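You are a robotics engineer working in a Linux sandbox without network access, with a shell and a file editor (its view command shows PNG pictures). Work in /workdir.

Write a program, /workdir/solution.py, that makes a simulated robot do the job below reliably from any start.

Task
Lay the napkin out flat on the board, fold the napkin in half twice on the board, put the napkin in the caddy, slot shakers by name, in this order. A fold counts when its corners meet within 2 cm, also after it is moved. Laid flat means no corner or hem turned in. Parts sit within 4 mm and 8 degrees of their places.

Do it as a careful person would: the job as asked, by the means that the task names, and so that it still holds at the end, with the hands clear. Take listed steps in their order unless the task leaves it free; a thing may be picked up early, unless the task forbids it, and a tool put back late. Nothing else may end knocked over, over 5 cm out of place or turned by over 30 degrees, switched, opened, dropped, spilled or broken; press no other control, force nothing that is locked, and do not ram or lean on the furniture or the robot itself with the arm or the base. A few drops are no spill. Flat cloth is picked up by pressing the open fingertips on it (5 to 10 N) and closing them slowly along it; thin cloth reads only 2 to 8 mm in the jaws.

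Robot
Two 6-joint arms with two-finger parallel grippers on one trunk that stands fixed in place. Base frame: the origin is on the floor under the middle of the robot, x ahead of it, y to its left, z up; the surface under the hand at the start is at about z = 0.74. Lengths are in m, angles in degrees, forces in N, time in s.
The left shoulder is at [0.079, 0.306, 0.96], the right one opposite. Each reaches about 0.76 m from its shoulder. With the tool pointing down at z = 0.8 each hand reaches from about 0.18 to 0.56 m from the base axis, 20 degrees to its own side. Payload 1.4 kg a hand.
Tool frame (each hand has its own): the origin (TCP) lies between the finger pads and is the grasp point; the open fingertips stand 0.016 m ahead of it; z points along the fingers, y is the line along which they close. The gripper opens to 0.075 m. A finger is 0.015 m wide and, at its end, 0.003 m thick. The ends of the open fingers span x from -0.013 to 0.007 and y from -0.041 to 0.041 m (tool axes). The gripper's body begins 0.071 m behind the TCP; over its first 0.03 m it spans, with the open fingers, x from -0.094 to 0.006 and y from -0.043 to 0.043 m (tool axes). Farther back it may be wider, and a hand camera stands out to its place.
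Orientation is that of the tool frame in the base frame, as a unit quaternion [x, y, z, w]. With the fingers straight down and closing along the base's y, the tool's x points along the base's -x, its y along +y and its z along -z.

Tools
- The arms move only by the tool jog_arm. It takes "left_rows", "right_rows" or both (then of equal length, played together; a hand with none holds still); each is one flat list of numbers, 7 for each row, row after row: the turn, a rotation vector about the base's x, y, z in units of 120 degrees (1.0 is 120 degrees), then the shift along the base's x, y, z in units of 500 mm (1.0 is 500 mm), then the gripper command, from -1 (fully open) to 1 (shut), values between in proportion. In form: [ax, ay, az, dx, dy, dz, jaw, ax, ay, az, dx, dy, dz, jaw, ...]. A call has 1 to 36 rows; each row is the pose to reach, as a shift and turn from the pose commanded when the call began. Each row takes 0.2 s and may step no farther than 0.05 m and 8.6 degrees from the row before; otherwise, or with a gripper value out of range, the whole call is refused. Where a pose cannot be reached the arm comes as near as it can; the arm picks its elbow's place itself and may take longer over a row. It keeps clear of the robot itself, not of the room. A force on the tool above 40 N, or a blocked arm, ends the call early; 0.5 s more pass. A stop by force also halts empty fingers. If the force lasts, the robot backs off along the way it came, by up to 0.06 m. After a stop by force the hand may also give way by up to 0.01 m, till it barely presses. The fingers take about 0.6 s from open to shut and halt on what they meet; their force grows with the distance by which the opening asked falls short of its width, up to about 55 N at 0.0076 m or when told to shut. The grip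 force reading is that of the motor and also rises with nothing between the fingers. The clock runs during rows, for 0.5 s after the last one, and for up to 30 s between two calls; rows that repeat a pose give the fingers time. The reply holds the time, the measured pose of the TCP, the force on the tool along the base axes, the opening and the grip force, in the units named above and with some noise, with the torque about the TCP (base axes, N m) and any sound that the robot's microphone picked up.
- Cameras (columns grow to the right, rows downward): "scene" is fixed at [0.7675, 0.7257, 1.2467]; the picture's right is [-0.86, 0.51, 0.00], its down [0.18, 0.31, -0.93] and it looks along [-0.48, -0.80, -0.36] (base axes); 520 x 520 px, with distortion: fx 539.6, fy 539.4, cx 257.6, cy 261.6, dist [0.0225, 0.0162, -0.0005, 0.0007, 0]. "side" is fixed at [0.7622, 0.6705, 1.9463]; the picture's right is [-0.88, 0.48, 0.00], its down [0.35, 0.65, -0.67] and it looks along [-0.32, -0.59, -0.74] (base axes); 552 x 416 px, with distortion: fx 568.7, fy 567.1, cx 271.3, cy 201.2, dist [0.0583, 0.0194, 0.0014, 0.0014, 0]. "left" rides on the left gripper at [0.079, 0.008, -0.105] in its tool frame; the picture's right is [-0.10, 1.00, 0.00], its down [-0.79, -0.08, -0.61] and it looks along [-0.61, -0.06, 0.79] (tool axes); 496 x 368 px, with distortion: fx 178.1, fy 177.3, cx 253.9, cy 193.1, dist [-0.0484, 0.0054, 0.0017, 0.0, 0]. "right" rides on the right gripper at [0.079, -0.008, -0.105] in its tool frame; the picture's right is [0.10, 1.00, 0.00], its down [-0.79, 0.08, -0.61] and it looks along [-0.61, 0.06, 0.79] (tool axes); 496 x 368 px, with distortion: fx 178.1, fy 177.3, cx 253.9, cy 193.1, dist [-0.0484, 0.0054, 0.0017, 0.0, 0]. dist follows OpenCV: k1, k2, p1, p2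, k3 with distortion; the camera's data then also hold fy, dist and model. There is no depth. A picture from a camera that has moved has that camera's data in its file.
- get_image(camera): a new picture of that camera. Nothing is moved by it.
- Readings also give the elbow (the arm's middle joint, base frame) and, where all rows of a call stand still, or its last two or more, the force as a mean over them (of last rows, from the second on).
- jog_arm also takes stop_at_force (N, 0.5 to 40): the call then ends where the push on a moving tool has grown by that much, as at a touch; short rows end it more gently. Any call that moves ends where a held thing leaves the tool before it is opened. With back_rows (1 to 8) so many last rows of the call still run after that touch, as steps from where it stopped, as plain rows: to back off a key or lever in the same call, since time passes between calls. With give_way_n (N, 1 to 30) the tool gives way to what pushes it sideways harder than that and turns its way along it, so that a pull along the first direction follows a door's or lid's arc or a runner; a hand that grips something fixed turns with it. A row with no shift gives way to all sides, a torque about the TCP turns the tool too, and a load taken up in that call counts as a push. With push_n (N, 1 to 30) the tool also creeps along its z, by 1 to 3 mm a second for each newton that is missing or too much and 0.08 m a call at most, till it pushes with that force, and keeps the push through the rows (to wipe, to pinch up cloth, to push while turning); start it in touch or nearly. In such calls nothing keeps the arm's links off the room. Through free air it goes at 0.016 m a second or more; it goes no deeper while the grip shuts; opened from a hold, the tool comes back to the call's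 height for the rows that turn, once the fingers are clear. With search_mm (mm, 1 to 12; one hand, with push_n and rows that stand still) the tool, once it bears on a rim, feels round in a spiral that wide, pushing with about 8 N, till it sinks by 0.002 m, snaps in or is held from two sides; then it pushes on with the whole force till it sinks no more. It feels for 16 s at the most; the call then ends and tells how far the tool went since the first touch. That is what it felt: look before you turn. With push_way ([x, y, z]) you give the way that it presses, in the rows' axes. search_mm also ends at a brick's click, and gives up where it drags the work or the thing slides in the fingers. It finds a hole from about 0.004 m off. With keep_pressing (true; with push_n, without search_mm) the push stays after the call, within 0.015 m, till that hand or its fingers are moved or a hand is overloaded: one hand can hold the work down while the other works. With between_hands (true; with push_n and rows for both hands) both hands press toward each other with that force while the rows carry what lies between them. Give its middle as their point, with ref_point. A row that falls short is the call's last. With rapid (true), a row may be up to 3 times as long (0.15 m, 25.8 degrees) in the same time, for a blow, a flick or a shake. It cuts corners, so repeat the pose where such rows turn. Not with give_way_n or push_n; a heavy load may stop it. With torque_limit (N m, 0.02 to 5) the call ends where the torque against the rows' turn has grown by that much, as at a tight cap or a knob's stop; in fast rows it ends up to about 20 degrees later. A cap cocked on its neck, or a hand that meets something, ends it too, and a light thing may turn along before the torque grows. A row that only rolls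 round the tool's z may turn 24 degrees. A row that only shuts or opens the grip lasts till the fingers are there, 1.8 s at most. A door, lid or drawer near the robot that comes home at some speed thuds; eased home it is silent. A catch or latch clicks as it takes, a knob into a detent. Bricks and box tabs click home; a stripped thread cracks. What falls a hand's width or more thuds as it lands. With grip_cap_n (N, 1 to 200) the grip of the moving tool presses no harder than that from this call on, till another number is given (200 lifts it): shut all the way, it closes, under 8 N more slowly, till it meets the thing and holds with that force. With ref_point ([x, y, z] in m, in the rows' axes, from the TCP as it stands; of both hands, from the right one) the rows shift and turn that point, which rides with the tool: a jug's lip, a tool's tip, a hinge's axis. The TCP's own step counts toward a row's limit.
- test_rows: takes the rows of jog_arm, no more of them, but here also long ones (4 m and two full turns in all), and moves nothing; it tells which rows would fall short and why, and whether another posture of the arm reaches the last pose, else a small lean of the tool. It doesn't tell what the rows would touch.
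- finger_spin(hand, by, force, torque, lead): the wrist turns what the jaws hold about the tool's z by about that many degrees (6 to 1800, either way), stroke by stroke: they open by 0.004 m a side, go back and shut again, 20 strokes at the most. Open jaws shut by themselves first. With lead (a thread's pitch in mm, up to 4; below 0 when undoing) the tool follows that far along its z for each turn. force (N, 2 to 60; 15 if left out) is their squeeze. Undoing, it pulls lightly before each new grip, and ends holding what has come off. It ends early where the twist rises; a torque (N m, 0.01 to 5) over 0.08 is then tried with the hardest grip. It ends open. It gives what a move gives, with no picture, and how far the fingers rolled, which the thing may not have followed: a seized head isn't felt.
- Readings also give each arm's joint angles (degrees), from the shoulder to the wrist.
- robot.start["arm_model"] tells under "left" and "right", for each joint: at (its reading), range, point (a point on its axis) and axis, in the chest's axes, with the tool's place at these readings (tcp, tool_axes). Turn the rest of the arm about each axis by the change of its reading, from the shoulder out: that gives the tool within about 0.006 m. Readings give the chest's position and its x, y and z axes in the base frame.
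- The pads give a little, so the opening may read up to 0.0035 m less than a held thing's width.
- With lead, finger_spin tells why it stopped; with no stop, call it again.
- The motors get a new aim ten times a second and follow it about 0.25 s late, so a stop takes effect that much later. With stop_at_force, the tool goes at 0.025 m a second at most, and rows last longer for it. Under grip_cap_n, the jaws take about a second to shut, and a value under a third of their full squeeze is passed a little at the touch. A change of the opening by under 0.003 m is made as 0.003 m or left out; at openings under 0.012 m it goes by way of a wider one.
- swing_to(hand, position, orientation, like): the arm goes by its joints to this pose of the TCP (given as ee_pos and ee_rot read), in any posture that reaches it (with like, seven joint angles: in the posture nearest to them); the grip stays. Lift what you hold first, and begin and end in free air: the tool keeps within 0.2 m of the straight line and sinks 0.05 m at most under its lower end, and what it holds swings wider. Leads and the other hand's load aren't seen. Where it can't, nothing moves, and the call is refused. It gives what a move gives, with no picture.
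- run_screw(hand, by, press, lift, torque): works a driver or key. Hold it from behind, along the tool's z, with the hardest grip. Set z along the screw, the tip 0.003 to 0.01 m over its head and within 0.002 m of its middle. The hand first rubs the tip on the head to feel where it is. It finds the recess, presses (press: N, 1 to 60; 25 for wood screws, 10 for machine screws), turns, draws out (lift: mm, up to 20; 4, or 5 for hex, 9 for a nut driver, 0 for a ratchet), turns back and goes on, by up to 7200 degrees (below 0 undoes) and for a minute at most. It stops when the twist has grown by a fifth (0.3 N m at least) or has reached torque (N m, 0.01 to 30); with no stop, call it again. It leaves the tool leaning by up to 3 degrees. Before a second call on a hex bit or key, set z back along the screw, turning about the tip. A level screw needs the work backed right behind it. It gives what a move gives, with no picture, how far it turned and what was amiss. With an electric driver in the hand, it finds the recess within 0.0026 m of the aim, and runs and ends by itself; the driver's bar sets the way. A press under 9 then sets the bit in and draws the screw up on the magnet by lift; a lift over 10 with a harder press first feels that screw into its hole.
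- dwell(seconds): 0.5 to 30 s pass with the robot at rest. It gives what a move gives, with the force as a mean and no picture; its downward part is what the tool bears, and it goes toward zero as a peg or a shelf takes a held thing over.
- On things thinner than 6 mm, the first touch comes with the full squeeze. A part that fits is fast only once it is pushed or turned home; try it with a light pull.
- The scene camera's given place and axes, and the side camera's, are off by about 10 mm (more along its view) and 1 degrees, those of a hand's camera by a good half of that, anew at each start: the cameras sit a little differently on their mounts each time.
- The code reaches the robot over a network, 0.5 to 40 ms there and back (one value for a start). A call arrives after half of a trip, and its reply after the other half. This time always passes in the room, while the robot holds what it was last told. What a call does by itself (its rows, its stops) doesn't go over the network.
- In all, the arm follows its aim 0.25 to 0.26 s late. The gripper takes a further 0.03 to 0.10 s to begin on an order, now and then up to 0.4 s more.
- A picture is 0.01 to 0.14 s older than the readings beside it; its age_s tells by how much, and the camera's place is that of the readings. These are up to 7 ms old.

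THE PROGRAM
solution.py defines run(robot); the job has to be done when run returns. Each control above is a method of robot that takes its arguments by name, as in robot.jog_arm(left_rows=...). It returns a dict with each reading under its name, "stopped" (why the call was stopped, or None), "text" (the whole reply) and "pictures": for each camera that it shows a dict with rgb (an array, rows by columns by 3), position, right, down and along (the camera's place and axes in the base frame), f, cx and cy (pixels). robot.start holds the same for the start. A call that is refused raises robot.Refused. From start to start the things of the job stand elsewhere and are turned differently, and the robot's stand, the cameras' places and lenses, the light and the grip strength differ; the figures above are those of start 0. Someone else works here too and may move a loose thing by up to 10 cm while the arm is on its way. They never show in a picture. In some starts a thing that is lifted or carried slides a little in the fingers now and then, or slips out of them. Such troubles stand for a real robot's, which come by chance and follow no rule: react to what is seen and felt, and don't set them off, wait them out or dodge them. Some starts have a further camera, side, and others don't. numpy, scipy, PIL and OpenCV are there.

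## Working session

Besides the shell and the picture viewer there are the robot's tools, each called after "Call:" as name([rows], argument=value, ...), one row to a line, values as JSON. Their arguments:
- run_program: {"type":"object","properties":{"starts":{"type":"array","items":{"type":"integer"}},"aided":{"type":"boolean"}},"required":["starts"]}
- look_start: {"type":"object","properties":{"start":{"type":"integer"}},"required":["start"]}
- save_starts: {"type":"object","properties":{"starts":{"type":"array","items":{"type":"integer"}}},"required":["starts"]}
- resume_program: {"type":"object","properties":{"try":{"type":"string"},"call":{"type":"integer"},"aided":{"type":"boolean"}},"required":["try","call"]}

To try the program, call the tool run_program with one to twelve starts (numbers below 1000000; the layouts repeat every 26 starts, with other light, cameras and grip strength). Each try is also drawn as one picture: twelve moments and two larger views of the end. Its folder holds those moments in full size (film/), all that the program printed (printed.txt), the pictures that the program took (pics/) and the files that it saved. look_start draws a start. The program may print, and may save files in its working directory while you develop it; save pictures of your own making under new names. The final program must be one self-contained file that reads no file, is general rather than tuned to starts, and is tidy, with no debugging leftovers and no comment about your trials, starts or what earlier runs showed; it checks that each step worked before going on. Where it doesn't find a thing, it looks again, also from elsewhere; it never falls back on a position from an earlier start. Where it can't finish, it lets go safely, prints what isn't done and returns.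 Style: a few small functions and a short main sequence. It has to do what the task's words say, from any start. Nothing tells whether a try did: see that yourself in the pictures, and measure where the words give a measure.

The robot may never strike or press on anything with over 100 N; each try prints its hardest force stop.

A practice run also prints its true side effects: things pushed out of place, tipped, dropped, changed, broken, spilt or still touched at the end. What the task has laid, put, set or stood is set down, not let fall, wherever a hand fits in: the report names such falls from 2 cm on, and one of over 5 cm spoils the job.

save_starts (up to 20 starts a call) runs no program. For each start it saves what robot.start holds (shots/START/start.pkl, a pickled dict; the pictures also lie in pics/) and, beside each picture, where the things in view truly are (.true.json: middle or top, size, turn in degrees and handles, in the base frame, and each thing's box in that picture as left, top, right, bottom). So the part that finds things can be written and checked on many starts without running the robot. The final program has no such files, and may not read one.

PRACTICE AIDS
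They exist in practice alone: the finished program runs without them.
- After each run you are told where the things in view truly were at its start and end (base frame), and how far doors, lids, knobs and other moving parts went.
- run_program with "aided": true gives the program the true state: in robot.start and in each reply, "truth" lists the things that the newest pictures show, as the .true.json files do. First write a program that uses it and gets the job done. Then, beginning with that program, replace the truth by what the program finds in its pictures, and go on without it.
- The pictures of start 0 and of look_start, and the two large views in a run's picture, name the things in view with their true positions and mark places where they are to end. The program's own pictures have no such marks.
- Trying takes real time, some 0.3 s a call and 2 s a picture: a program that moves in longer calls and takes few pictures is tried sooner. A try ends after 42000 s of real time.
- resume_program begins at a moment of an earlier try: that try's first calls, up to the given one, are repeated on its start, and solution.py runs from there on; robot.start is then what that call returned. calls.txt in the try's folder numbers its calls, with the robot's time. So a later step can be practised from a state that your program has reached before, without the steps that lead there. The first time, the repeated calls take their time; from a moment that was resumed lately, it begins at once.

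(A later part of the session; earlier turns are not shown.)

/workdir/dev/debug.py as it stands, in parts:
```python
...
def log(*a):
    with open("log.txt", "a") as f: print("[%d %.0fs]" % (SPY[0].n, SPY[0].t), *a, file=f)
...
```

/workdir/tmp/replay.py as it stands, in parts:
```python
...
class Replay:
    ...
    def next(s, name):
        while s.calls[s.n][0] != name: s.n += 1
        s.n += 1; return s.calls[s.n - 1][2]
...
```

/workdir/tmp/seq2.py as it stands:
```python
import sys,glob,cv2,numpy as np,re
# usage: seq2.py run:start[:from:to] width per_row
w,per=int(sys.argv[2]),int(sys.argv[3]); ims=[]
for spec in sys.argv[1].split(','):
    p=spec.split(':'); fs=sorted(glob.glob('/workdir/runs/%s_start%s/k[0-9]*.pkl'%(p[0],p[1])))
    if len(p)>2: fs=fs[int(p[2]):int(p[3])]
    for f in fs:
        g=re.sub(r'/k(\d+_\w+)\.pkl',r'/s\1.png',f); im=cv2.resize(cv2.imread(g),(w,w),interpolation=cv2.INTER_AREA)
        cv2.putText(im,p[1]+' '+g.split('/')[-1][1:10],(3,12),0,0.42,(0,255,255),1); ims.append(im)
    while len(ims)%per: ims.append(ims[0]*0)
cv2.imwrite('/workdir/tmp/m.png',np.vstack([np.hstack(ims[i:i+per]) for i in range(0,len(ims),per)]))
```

```bash
cd /workdir; cat tmp/rep.py | head -30; grep -E "^\[.*(@|unroll|TROUBLE|Error|Unfin)" runs/123_start3316/log.txt | cut -c1-160 | head -40; python3 tmp/seq2.py 123:3316 260 6 | tail -1
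```

```text
import sys,glob,cv2,numpy as np,re
# usage: rep.py run 'logregex' 'pat,pat' width rows_per_start(last n pictures) [starts]
run,rx,pats,w=sys.argv[1],sys.argv[2],sys.argv[3],int(sys.argv[4]); per=int(sys.argv[5]) if len(sys.argv)>5 else 1
ds=sorted((d for r in run.split(',') for d in glob.glob('/workdir/runs/%s_*'%r)),key=lambda d:(d.split('/')[-1][:3],int(d.split('start')[-1])))
if len(sys.argv)>6: ds=[d for d in ds if d.split('start')[-1] in sys.argv[6].split(',')]
rows=[]
for d in ds:
    s=d.split('start')[-1]
    if rx:
        for l in open(d+'/log.txt'):
            if re.search(rx,l): print(s,re.sub(r', ',',',l.rstrip().split('] ',1)[-1])[:210])
    ims=[]
    for p in pats.split(',') if pats else []:
        fs=sorted(glob.glob(d+'/s[0-9]*_'+p+'.png')); im=cv2.imread(fs[-1]) if fs else np.zeros((w,w,3),np.uint8)
        im=cv2.resize(im,(w,w),interpolation=cv2.INTER_AREA); cv2.putText(im,s+' '+p,(3,12),0,0.42,(0,255,255),1); ims.append(im)
    if ims: rows.append(np.hstack(ims))
if rows:
    while len(rows)%per: rows.append(rows[0]*0)
    cv2.imwrite('/workdir/tmp/m.png',np.vstack([np.hstack(rows[i:i+per]) for i in range(0,len(rows),per)]))
[17 28s] @start z[14  1  1  1] open 0.44 err [ 2 20 11  6] A0.42 [255 156 261 190] a[82 96 70 84]
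[29 44s] @draw_c z[8 1 1 1] open 0.71 err [ 3 20 20  4] A0.69 [275 162 301 316] a[ 83 101  88  78]
[40 60s] @draw_c z[9 1 1 1] open 0.83 err [ 3 25 24  4] A0.81 [288 253 305 305] a[83 91 98 78]
[51 74s] @draw_c z[6 1 1 1] open 0.91 err [ 3 24 24  1] A0.90 [307 260 310 312] a[ 82  95 105  80]
[65 91s] @draw_c z[7 1 1 1] open 0.94 err [ 2 25 25  2] A0.92 [313 258 311 318] a[ 88  99 123  79]
[65 91s] unroll 2 1 [5, 60, 6, 0] [303, 5, 762]
[76 105s] @unroll z[8 1 1 1] open 0.79 err [ 2 26 24  2] A0.77 [311 169 311 317] a[ 89 102 110  78]
[87 120s] @draw_c z[5 1 1 1] open 0.96 err [ 2 24 25  1] A0.93 [313 261 312 315] a[ 87  99 125  80]
[100 137s] @draw_c z[6 1 1 1] open 0.94 err [ 3 24 26  1] A0.92 [304 261 315 314] a[ 90 100 125  81]
[114 154s] @draw_c z[3 1 1 1] open 0.95 err [ 2 21 25  0] A0.93 [309 264 313 312] a[ 87 106 126  83]
[127 170s] @draw_c z[3 1 1 1] open 0.96 err [ 2 24 25  0] A0.94 [313 262 312 317] a[ 88 103 127  84]
[127 170s] unroll 2 1 [5, 56, 5, 0] [301, 5, 762]
[140 186s] @unroll z[2 1 1 1] open 0.80 err [ 3 23 23  1] A0.78 [312 167 311 316] a[ 89 103 132  83]
[151 202s] @draw_c z[3 1 1 1] open 0.96 err [ 3 21 23  1] A0.94 [312 265 308 314] a[ 89 106 141  84]
[164 218s] @draw_c z[3 1 1 1] open 0.95 err [ 3 24 24  1] A0.93 [302 261 312 314] a[ 89 113 138  84]
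[178 235s] @draw_c z[2 1 1 1] open 0.96 err [ 3 16 23  1] A0.94 [306 267 309 310] a[ 89 119 138  87]
[190 250s] @draw_c z[2 1 1 1] open 0.98 err [ 2 15 23  0] A0.95 [308 265 309 316] a[ 90 119 137  86]
[190 250s] unroll 2 1 [9, 53, 8, 1] [305, 5, 762]
[202 265s] @unroll z[2 1 1 1] open 0.83 err [ 3 25 38  2] A0.81 [310 213 274 312] a[ 89 108 146  87]
[214 281s] @draw_c z[2 1 1 1] open 0.96 err [ 2 24 24  3] A0.95 [309 263 309 312] a[ 87 116 138  90]
[226 296s] @draw_c z[2 1 1 1] open 0.97 err [ 3 24 26  1] A0.95 [312 257 313 317] a[ 89 110 135  87]
[240 314s] @draw_c z[2 1 1 1] open 0.97 err [ 3 23 24  1] A0.95 [310 258 316 315] a[ 89 112 136  83]
[252 328s] @draw_c z[2 1 1 1] open 0.97 err [ 2 22 24  1] A0.94 [311 263 306 315] a[ 88 112 143  84]
[252 328s] unroll 2 1 [6, 55, 11, 2] [297, 4, 762]
```

View /workdir/tmp/m.png

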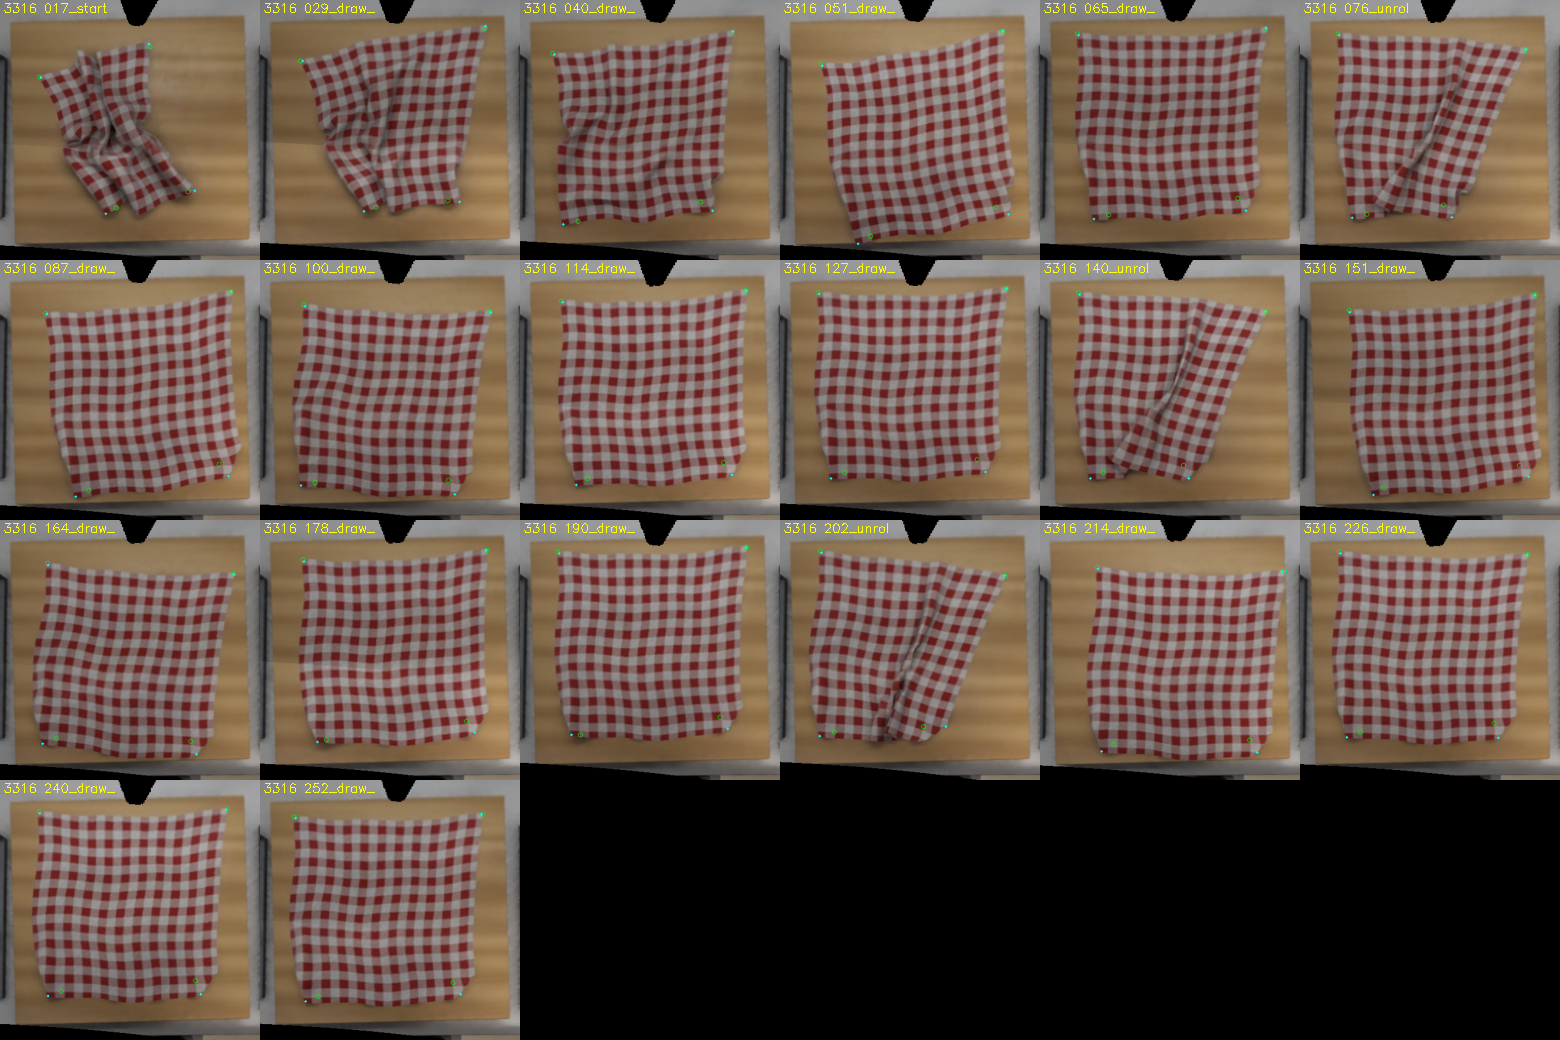

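```bash
cd /workdir; for s in 3307 3315 3308; do echo == $s; grep -E "^\[.*(@|unroll|TROUBLE|Error|Unfin|pick|=|astray|span|slid|peek)" runs/123_start$s/log.txt | cut -c1-170 | head -42; done; python3 tmp/seq2.py 123:3307 220 7 | tail -1
```

```text
== 3307
[17 30s] @start z[13  1  1  1] open 0.43 err [3 6 3 6] A0.40 [256 134 250 189] a[ 86 143  63  85]
[28 46s] @draw_c z[4 1 1 1] open 0.69 err [ 3 24 19  2] A0.67 [282 160 281 317] a[ 87 112  94  80]
[41 62s] @draw_c z[4 1 1 1] open 0.80 err [ 3 27 22  1] A0.78 [299 252 270 301] a[ 85  97 120  80]
[54 79s] @draw_c z[4 1 1 1] open 0.94 err [ 3 26  2  1] A0.92 [302 284 311 311] a[ 86 109  96  82]
[68 96s] @draw_c z[3 1 1 1] open 0.95 err [ 3 25  3  1] A0.93 [310 283 306 318] a[ 89 107  96  83]
[68 96s] unroll 1 0 [8, 35, 11, 0] [246, 535, 762]
[84 116s] @unroll z[  3   1 -21  -7] open 0.89 err [ 3  9 22  2] A0.84 [305 232 286 315] a[ 87 120 117  83]
[98 135s] @draw_c z[  3   1 -21  -6] open 0.94 err [ 3  9 23  2] A0.89 [306 256 291 314] a[ 88 123 137  81]
[111 151s] @draw_c z[1 1 1 1] open 0.96 err [3 3 3 2] A0.94 [310 298 314 317] a[89 92 98 77]
[122 166s] @draw_c z[2 1 1 1] open 0.93 err [3 3 2 1] A0.90 [315 272 314 318] a[88 91 97 77]
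[122 166s] unroll 1 0 [2, 45, 4, 0] [242, 535, 762]
[136 185s] @unroll z[1 1 1 1] open 0.85 err [4 5 3 2] A0.83 [310 209 310 316] a[88 94 98 78]
[150 203s] @draw_c z[ 1  1 -2  1] open 0.99 err [2 5 2 2] A0.96 [312 315 310 313] a[88 92 95 78]
[162 219s] @draw_c z[1 1 1 1] open 0.99 err [2 3 3 1] A0.97 [316 313 311 313] a[89 92 97 78]
[176 236s] @push_a z[  1 -21   1   1] open 0.98 err [29  4  3  9] A0.92 [279 307 303 314] a[94 95 96 78]
[190 251s] @push_a z[  0 -21   1   1] open 0.97 err [23  4  3 13] A0.89 [283 307 306 297] a[101  94  96  81]
[203 270s] pick True [('l', 't9', [-5, -2], 0.0013), ('r', 't21', [1, 8], 0.0019)]
[210 282s] @first_ z[  2 -21  12   6] open 0.95 err [23  0  4 13] A0.87 [281 302 287 298] a[103 110  61 102]
[220 296s] @draw_c z[2 1 9 4] open 0.99 err [2 1 4 2] A0.96 [313 310 308 318] a[ 89 100  80  84]
[232 312s] @push_a z[-21 -21   9   3] open 0.96 err [27  1  4 31] A0.85 [276 309 281 295] a[ 91 102  81 102]
[248 333s] pick True [('l', 't9', [-5, 1], 0.0017), ('r', 't21', [-3, 6], 0.0019)]
== 3315
[17 27s] @start z[13  1  1  1] open 0.45 err [ 4 18  8 11] A0.43 [253 164 247 178] a[ 83 107  60 109]
[30 44s] @draw_c z[12  1  1  1] open 0.70 err [ 3 22  2  9] A0.68 [304 284 287 165] a[ 82  90  98 109]
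[44 63s] @draw_c z[7 1 1 1] open 0.85 err [ 3 21  2  2] A0.83 [296 273 282 312] a[ 84 102  98  80]
[55 77s] @draw_c z[6 1 1 1] open 0.95 err [ 3 22  2  2] A0.92 [301 289 313 313] a[ 85 110  94  80]
[69 94s] @draw_c z[6 1 1 1] open 0.95 err [ 3 21  1  2] A0.93 [308 287 312 318] a[ 87 107  93  82]
[69 94s] unroll 1 0 [10, 31, 5, 0] [331, -90, 762]
[84 114s] @unroll z[  6   1   1 -12] open 0.81 err [ 3  4 13  0] A0.78 [308 186 305 314] a[ 87  94 121  83]
[97 132s] @draw_c z[  6   1 -27   1] open 0.96 err [ 2 12  2  1] A0.92 [286 314 308 314] a[ 86 116  94  82]
[111 149s] @draw_c z[6 1 1 1] open 0.98 err [3 3 3 1] A0.96 [315 310 307 314] a[90 95 95 81]
[130 173s] pick True [('l', 't9', [0, 1], 0.0015), ('r', 't0', [-2, 1], 0.0017)]
[134 183s] @first_ z[  1   1  75 114] open 0.55 err [77  4  2 62] A0.53 [194 320 177 310] a[75 88 83 79]
[134 183s] astray [19, 14, 0]
[137 188s] @first_ z[ 1  1 23 72] open 0.52 err [ 78   9   3 122] A0.49 [163 323 170 288] a[ 85  87  84 102]
[145 196s] @first_ z[ 1  1  1 27] open 0.48 err [ 47  49   2 146] A0.10 [ 14 266 160 285] a[ 88  40  84 115]
[155 209s] @strip z[ 1  1  1 13] open 0.50 err [122   3   3 141] A0.48 [152 316 152 327] a[82 89 84 97]
[156 209s] =strip [[-139, -145, 1], [-115, 173, 1], [-80, 150, 1], [-125, -144, 13]] pairs [[-14, -1, -12], [-35, 23, 0]] spread 319 open 0.5 top 19
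[167 224s] pick True [('r', 't9', [-6, 2], 0.002)]
[170 225s] @peek z[ 1 51 28 13] open 0.46 err [119  19  93 185] A0.26 [146  83 179 211] a[ 75 158 128  97]
[171 225s] peek True True -23 [[4, 10, -22], [-2, -1, 1]] 0.002
[174 232s] @peek z[ 1 15  1 13] open 0.48 err [116   9  11 137] A0.46 [126 306 145 328] a[102 130  62  67]
[189 250s] pick False [('l', 't30', [10, -8], 0.0)]
[194 256s] @peek z[ 1 16  3 14] open 0.48 err [122   6  16 144] A0.47 [141 296 148 333] a[ 94 135  61  70]
[209 274s] pick False [('l', 't33', [6, -4], 0.0)]
[214 280s] @peek z[ 1 17  3 14] open 0.48 err [116   7  22 143] A0.48 [132 302 150 334] a[ 91 158  60  70]
[230 299s] pick False [('l', 't33', [10, -7], 0.0)]
[239 313s] @again z[ 1  4  1 14] open 0.49 err [116   3   2 141] A0.48 [143 297 153 316] a[ 95 119  84  99]
[240 313s] =again [[-141, -130, 1], [-94, 163, 4], [-63, 150, 1], [-126, -128, 14]] pairs [[-15, -2, -13], [-31, 13, 3]] spread 296 open 0.49 top 20
[252 328s] pick True [('r', 't9', [-3, 0], 0.0031)]
[255 330s] @peek z[ 1 55 44 13] open 0.44 err [ 99  54  93 176] A0.24 [157  50 184 204] a[ 84 142 129  99]
[256 330s] peek True True -22 [[1, 2, 6], [6, 4, -5]] 0.0031
[259 337s] @peek z[ 1 21 13 13] open 0.47 err [119   5   8 141] A0.41 [130 279 137 327] a[ 94 117  72  69]
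[276 356s] pick False [('l', 't33', [10, -8], 0.0)]
[281 362s] @peek z[ 1 22 14 13] open 0.46 err [120   4  11 143] A0.41 [124 274 133 322] a[104 106  81  71]
[297 381s] pick False [('l', 't36', [8, -2], 0.0)]
[302 388s] @peek z[ 1 22 14 13] open 0.46 err [121   3  17 144] A0.44 [119 290 148 326] a[110 120  70  70]
== 3308
[17 25s] @start z[14  1  1  1] open 0.44 err [ 4 14  8  9] A0.43 [254 152 259 193] a[ 83 104  72  81]
[29 42s] @draw_c z[13  1  1  1] open 0.69 err [ 4 25  3  7] A0.67 [306 288 288 171] a[84 95 99 78]
[44 65s] @draw_c z[1 1 1 1] open 0.85 err [ 3 23  3  2] A0.83 [299 278 274 297] a[ 86 104  98  84]
[57 81s] @draw_c z[2 1 1 1] open 0.96 err [ 3 21  2  2] A0.93 [304 291 312 309] a[ 83 117  93  86]
[71 101s] @draw_c z[2 1 1 1] open 0.97 err [ 4 19  1  2] A0.94 [309 289 310 315] a[ 88 113  93  86]
[71 101s] unroll 1 0 [8, 29, 7, 2] [412, 58, 762]
[85 124s] @unroll z[  2   1   1 -14] open 0.84 err [ 3  3 10  1] A0.81 [308 210 306 315] a[ 88  92 117  83]
[99 143s] @draw_c z[  2   1 -21   1] open 0.97 err [ 3 10  4  1] A0.94 [300 302 310 313] a[ 88 121 100  85]
[111 162s] @draw_c z[2 1 1 1] open 0.98 err [2 3 2 2] A0.96 [314 310 308 315] a[90 92 94 88]
[129 184s] pick True [('l', 't9', [-16, -3], 0.0018), ('r', 't0', [-8, 2], 0.0022)]
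[133 194s] @first_ z[  1   1  89 107] open 0.61 err [83  9  1 59] A0.59 [209 319 186 351] a[ 41 102  83  94]
[133 194s] astray [-3, -1, 0]
[136 199s] @first_ z[ 1  1 55 69] open 0.51 err [ 77   3   1 119] A0.42 [156 319 173 307] a[ 86  89  83 108]
[144 207s] @first_ z[ 1  1  1 21] open 0.51 err [152 108   2 142] A0.09 [210 199 164  44] a[106  52  86 109]
[154 220s] @strip z[1 1 2 2] open 0.50 err [145   1   2 141] A0.49 [157 314 156 318] a[ 86  94  84 105]
[155 220s] =strip [[-187, -183, 1], [-137, 132, 1], [-125, 125, 2], [-170, -177, 2]] pairs [[-17, -6, -1], [-12, 7, -1]] spread 318 open 0.5 top 14
[164 233s] pick True [('r', 't3', [-4, 3], 0.0022)]
[167 234s] @peek z[ 1 47 52  2] open 0.47 err [123  33 124 164] A0.31 [157 109 177 236] a[ 80 126 136 105]
[168 234s] peek True True -19 [[-1, 0, 3], [-1, -1, 7]] 0.0022
[171 241s] @peek z[ 1 16 19  2] open 0.49 err [138  10  19 142] A0.47 [137 292 143 321] a[ 94 152  70  93]
[186 259s] pick True [('l', 't24', [15, -1], 0.0018)]
[187 259s] span [127, 17, 11] pull [-10, 80, 0]
[189 264s] TROUBLE the napkin was lost while it was being folded
[199 277s] @again z[ 0 25 32  2] open 0.37 err [125  28   5 141] A0.37 [145 219 139 244] a[111 107  96 106]
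[203 284s] @again z[ 0 25 32  2] open 0.37 err [147  29   8 145] A0.38 [164 212 150 245] a[ 79 114 105 108]
[204 284s] =again [[-201, -45, 0], [-136, 159, 25], [-147, 149, 32], [-185, -37, 2]] pairs [[-16, -8, -2], [11, 10, -7]] spread 215 open 0.37 top 38
```

View /workdir/tmp/m.png

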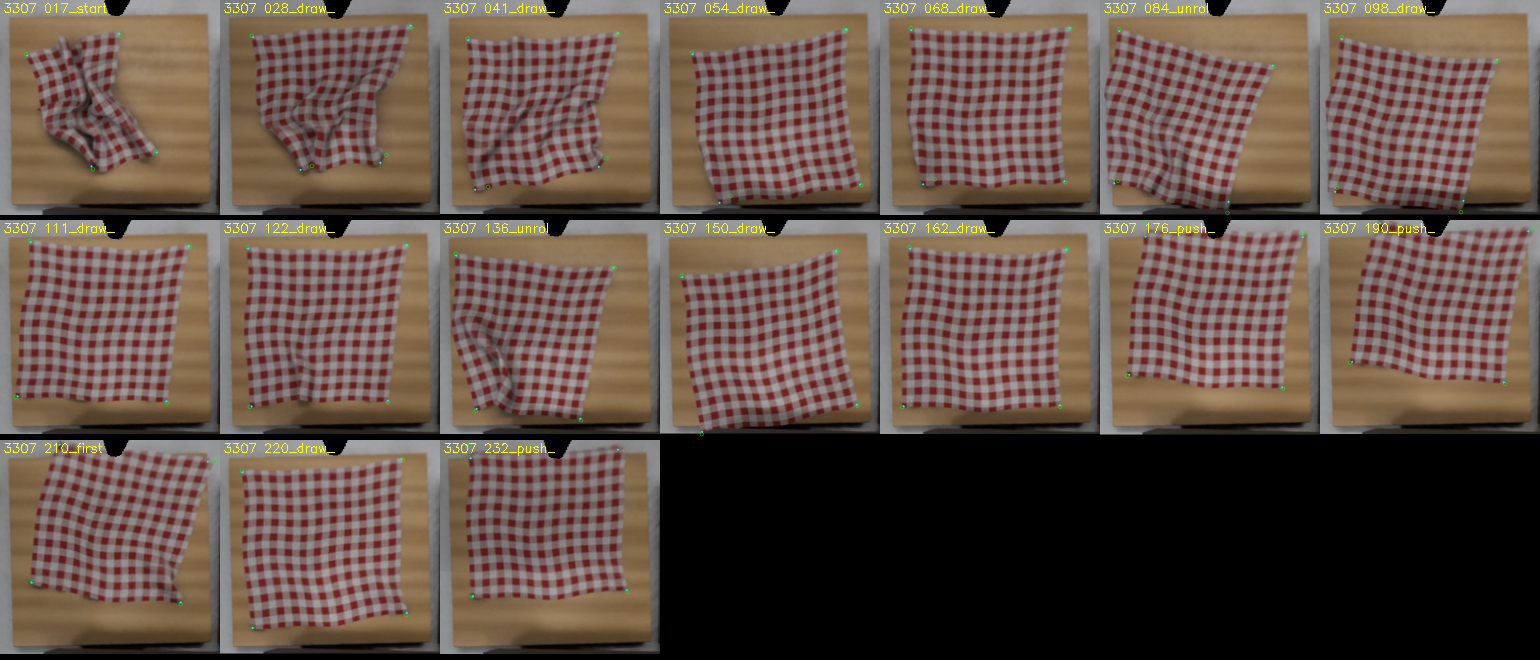

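```bash
cd /workdir; cat > tmp/slide.py <<'E'
import glob,re,sys,numpy as np
rows=[]
for r in range(112,124):
    for d in sorted(glob.glob('/workdir/runs/%03d_*'%r)):
        try: L=open(d+'/log.txt').read().split('\n')
        except: continue
        peek=False; near=None
        for i,l in enumerate(L):
            if re.search(r'\] peek True',l): peek=True
            if re.search(r'=again|=square|=strip',l): peek=False
            m=re.search(r"pick (True|False) (\[\(.*\])",l)
            if m and peek:
                P=eval(m.group(2))
                if len(P)==1:
                    h,t,o,g=P[0]; s=-1 if h=='l' else 1; hd=np.array([1,s])/2**.5; ow=np.array([1,-s])/2**.5
                    nxt=next((x for x in L[i+1:] if re.search(r'TROUBLE|=square|=again|pick ',x)),'')
                    rows.append((int(t[1:]),r,d[-4:],h,int(o@hd),int(o@ow),g,m.group(1),'LOST' if 'TROUBLE' in nxt else ''))
for x in sorted(rows): print(*x)
E
python3 tmp/slide.py | awk '{printf "%s | ", $0; if (NR%3==0) print ""}'
```

```text
2 122 3295 l -4 0 0.0 False  | 3 118 3205 l -2 3 0.0024 True  | 3 118 3214 l -1 5 0.0022 True  | 
3 118 3220 l 0 4 0.0022 True  | 3 119 3149 l -2 2 0.0026 True  | 3 119 3206 l 0 3 0.0023 True  | 
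3 120 3231 l -1 5 0.0022 True  | 3 120 3243 l -4 2 0.0023 True  | 3 121 3269 l -2 3 0.002 True  | 
3 121 3272 l 1 4 0.0021 True  | 3 122 3277 l 0 6 0.002 True  | 3 122 3279 l 2 4 0.0019 True  | 
3 122 3283 l 0 4 0.0022 True  | 3 122 3295 l -2 2 0.0021 True LOST | 3 122 3295 l 2 17 0.0391 False  | 
3 122 3295 l 5 24 0.043 False  | 4 120 3227 l -4 3 0.0022 True  | 4 123 3311 r -2 3 0.002 True  | 
4 123 3321 r 2 6 0.0022 True  | 7 120 3226 r 0 3 0.0024 True  | 7 120 3233 r -1 5 0.0022 True  | 
7 122 3285 r -5 1 0.0025 True  | 7 123 3317 l -1 2 0.002 True  | 9 118 3199 l -2 4 0.0023 True  | 
9 118 3215 l -2 4 0.0019 True  | 9 121 3256 l -2 4 0.0022 True  | 9 122 3278 r 0 4 0.0021 True  | 
9 122 3282 l 3 6 0.0019 True  | 9 122 3298 l 2 3 0.0022 True  | 12 118 3204 l 0 2 0.0022 True  | 
12 122 3287 l 3 7 0.0022 True  | 12 123 3303 l -3 4 0.0025 True  | 15 120 3230 l -2 2 0.0023 True  | 
15 123 3304 r -1 4 0.0021 True  | 18 118 3198 l 5 2 0.0019 True  | 18 119 3150 l 3 3 0.0065 True  | 
18 120 3224 l 4 5 0.0021 True  | 18 122 3289 l 5 2 0.0021 True  | 21 120 3228 l 8 5 0.0 False  | 
21 120 3228 l 10 6 0.0 False  | 21 120 3247 l 4 2 0.002 True  | 21 122 3276 l 6 0 0.0021 True  | 
21 123 3306 l 2 2 0.0024 True  | 24 119 3158 l 12 4 0.0022 True  | 24 119 3221 l 11 5 0.0022 True  | 
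24 120 3228 l -1 21 0.0398 False  | 24 120 3228 l 3 20 0.0 False  | 24 120 3228 l 4 7 0.0 False  | 
24 120 3228 l 4 14 0.0 False  | 24 120 3228 l 7 4 0.0 False  | 24 120 3228 l 8 7 0.0 False  | 
24 123 3302 l -4 0 0.0019 True  | 24 123 3308 l 11 9 0.0018 True LOST | 24 123 3314 l 9 5 0.0022 True  | 
27 119 3159 l 9 1 0.0013 True  | 27 119 3159 l 12 3 0.0 False  | 30 123 3315 l 12 1 0.0 False  | 
33 123 3315 l 7 1 0.0 False  | 33 123 3315 l 12 1 0.0 False  | 33 123 3315 l 12 2 0.0 False  | 
36 119 3203 r 0 12 0.0016 True  | 36 123 3315 l 7 4 0.0 False  | 
```

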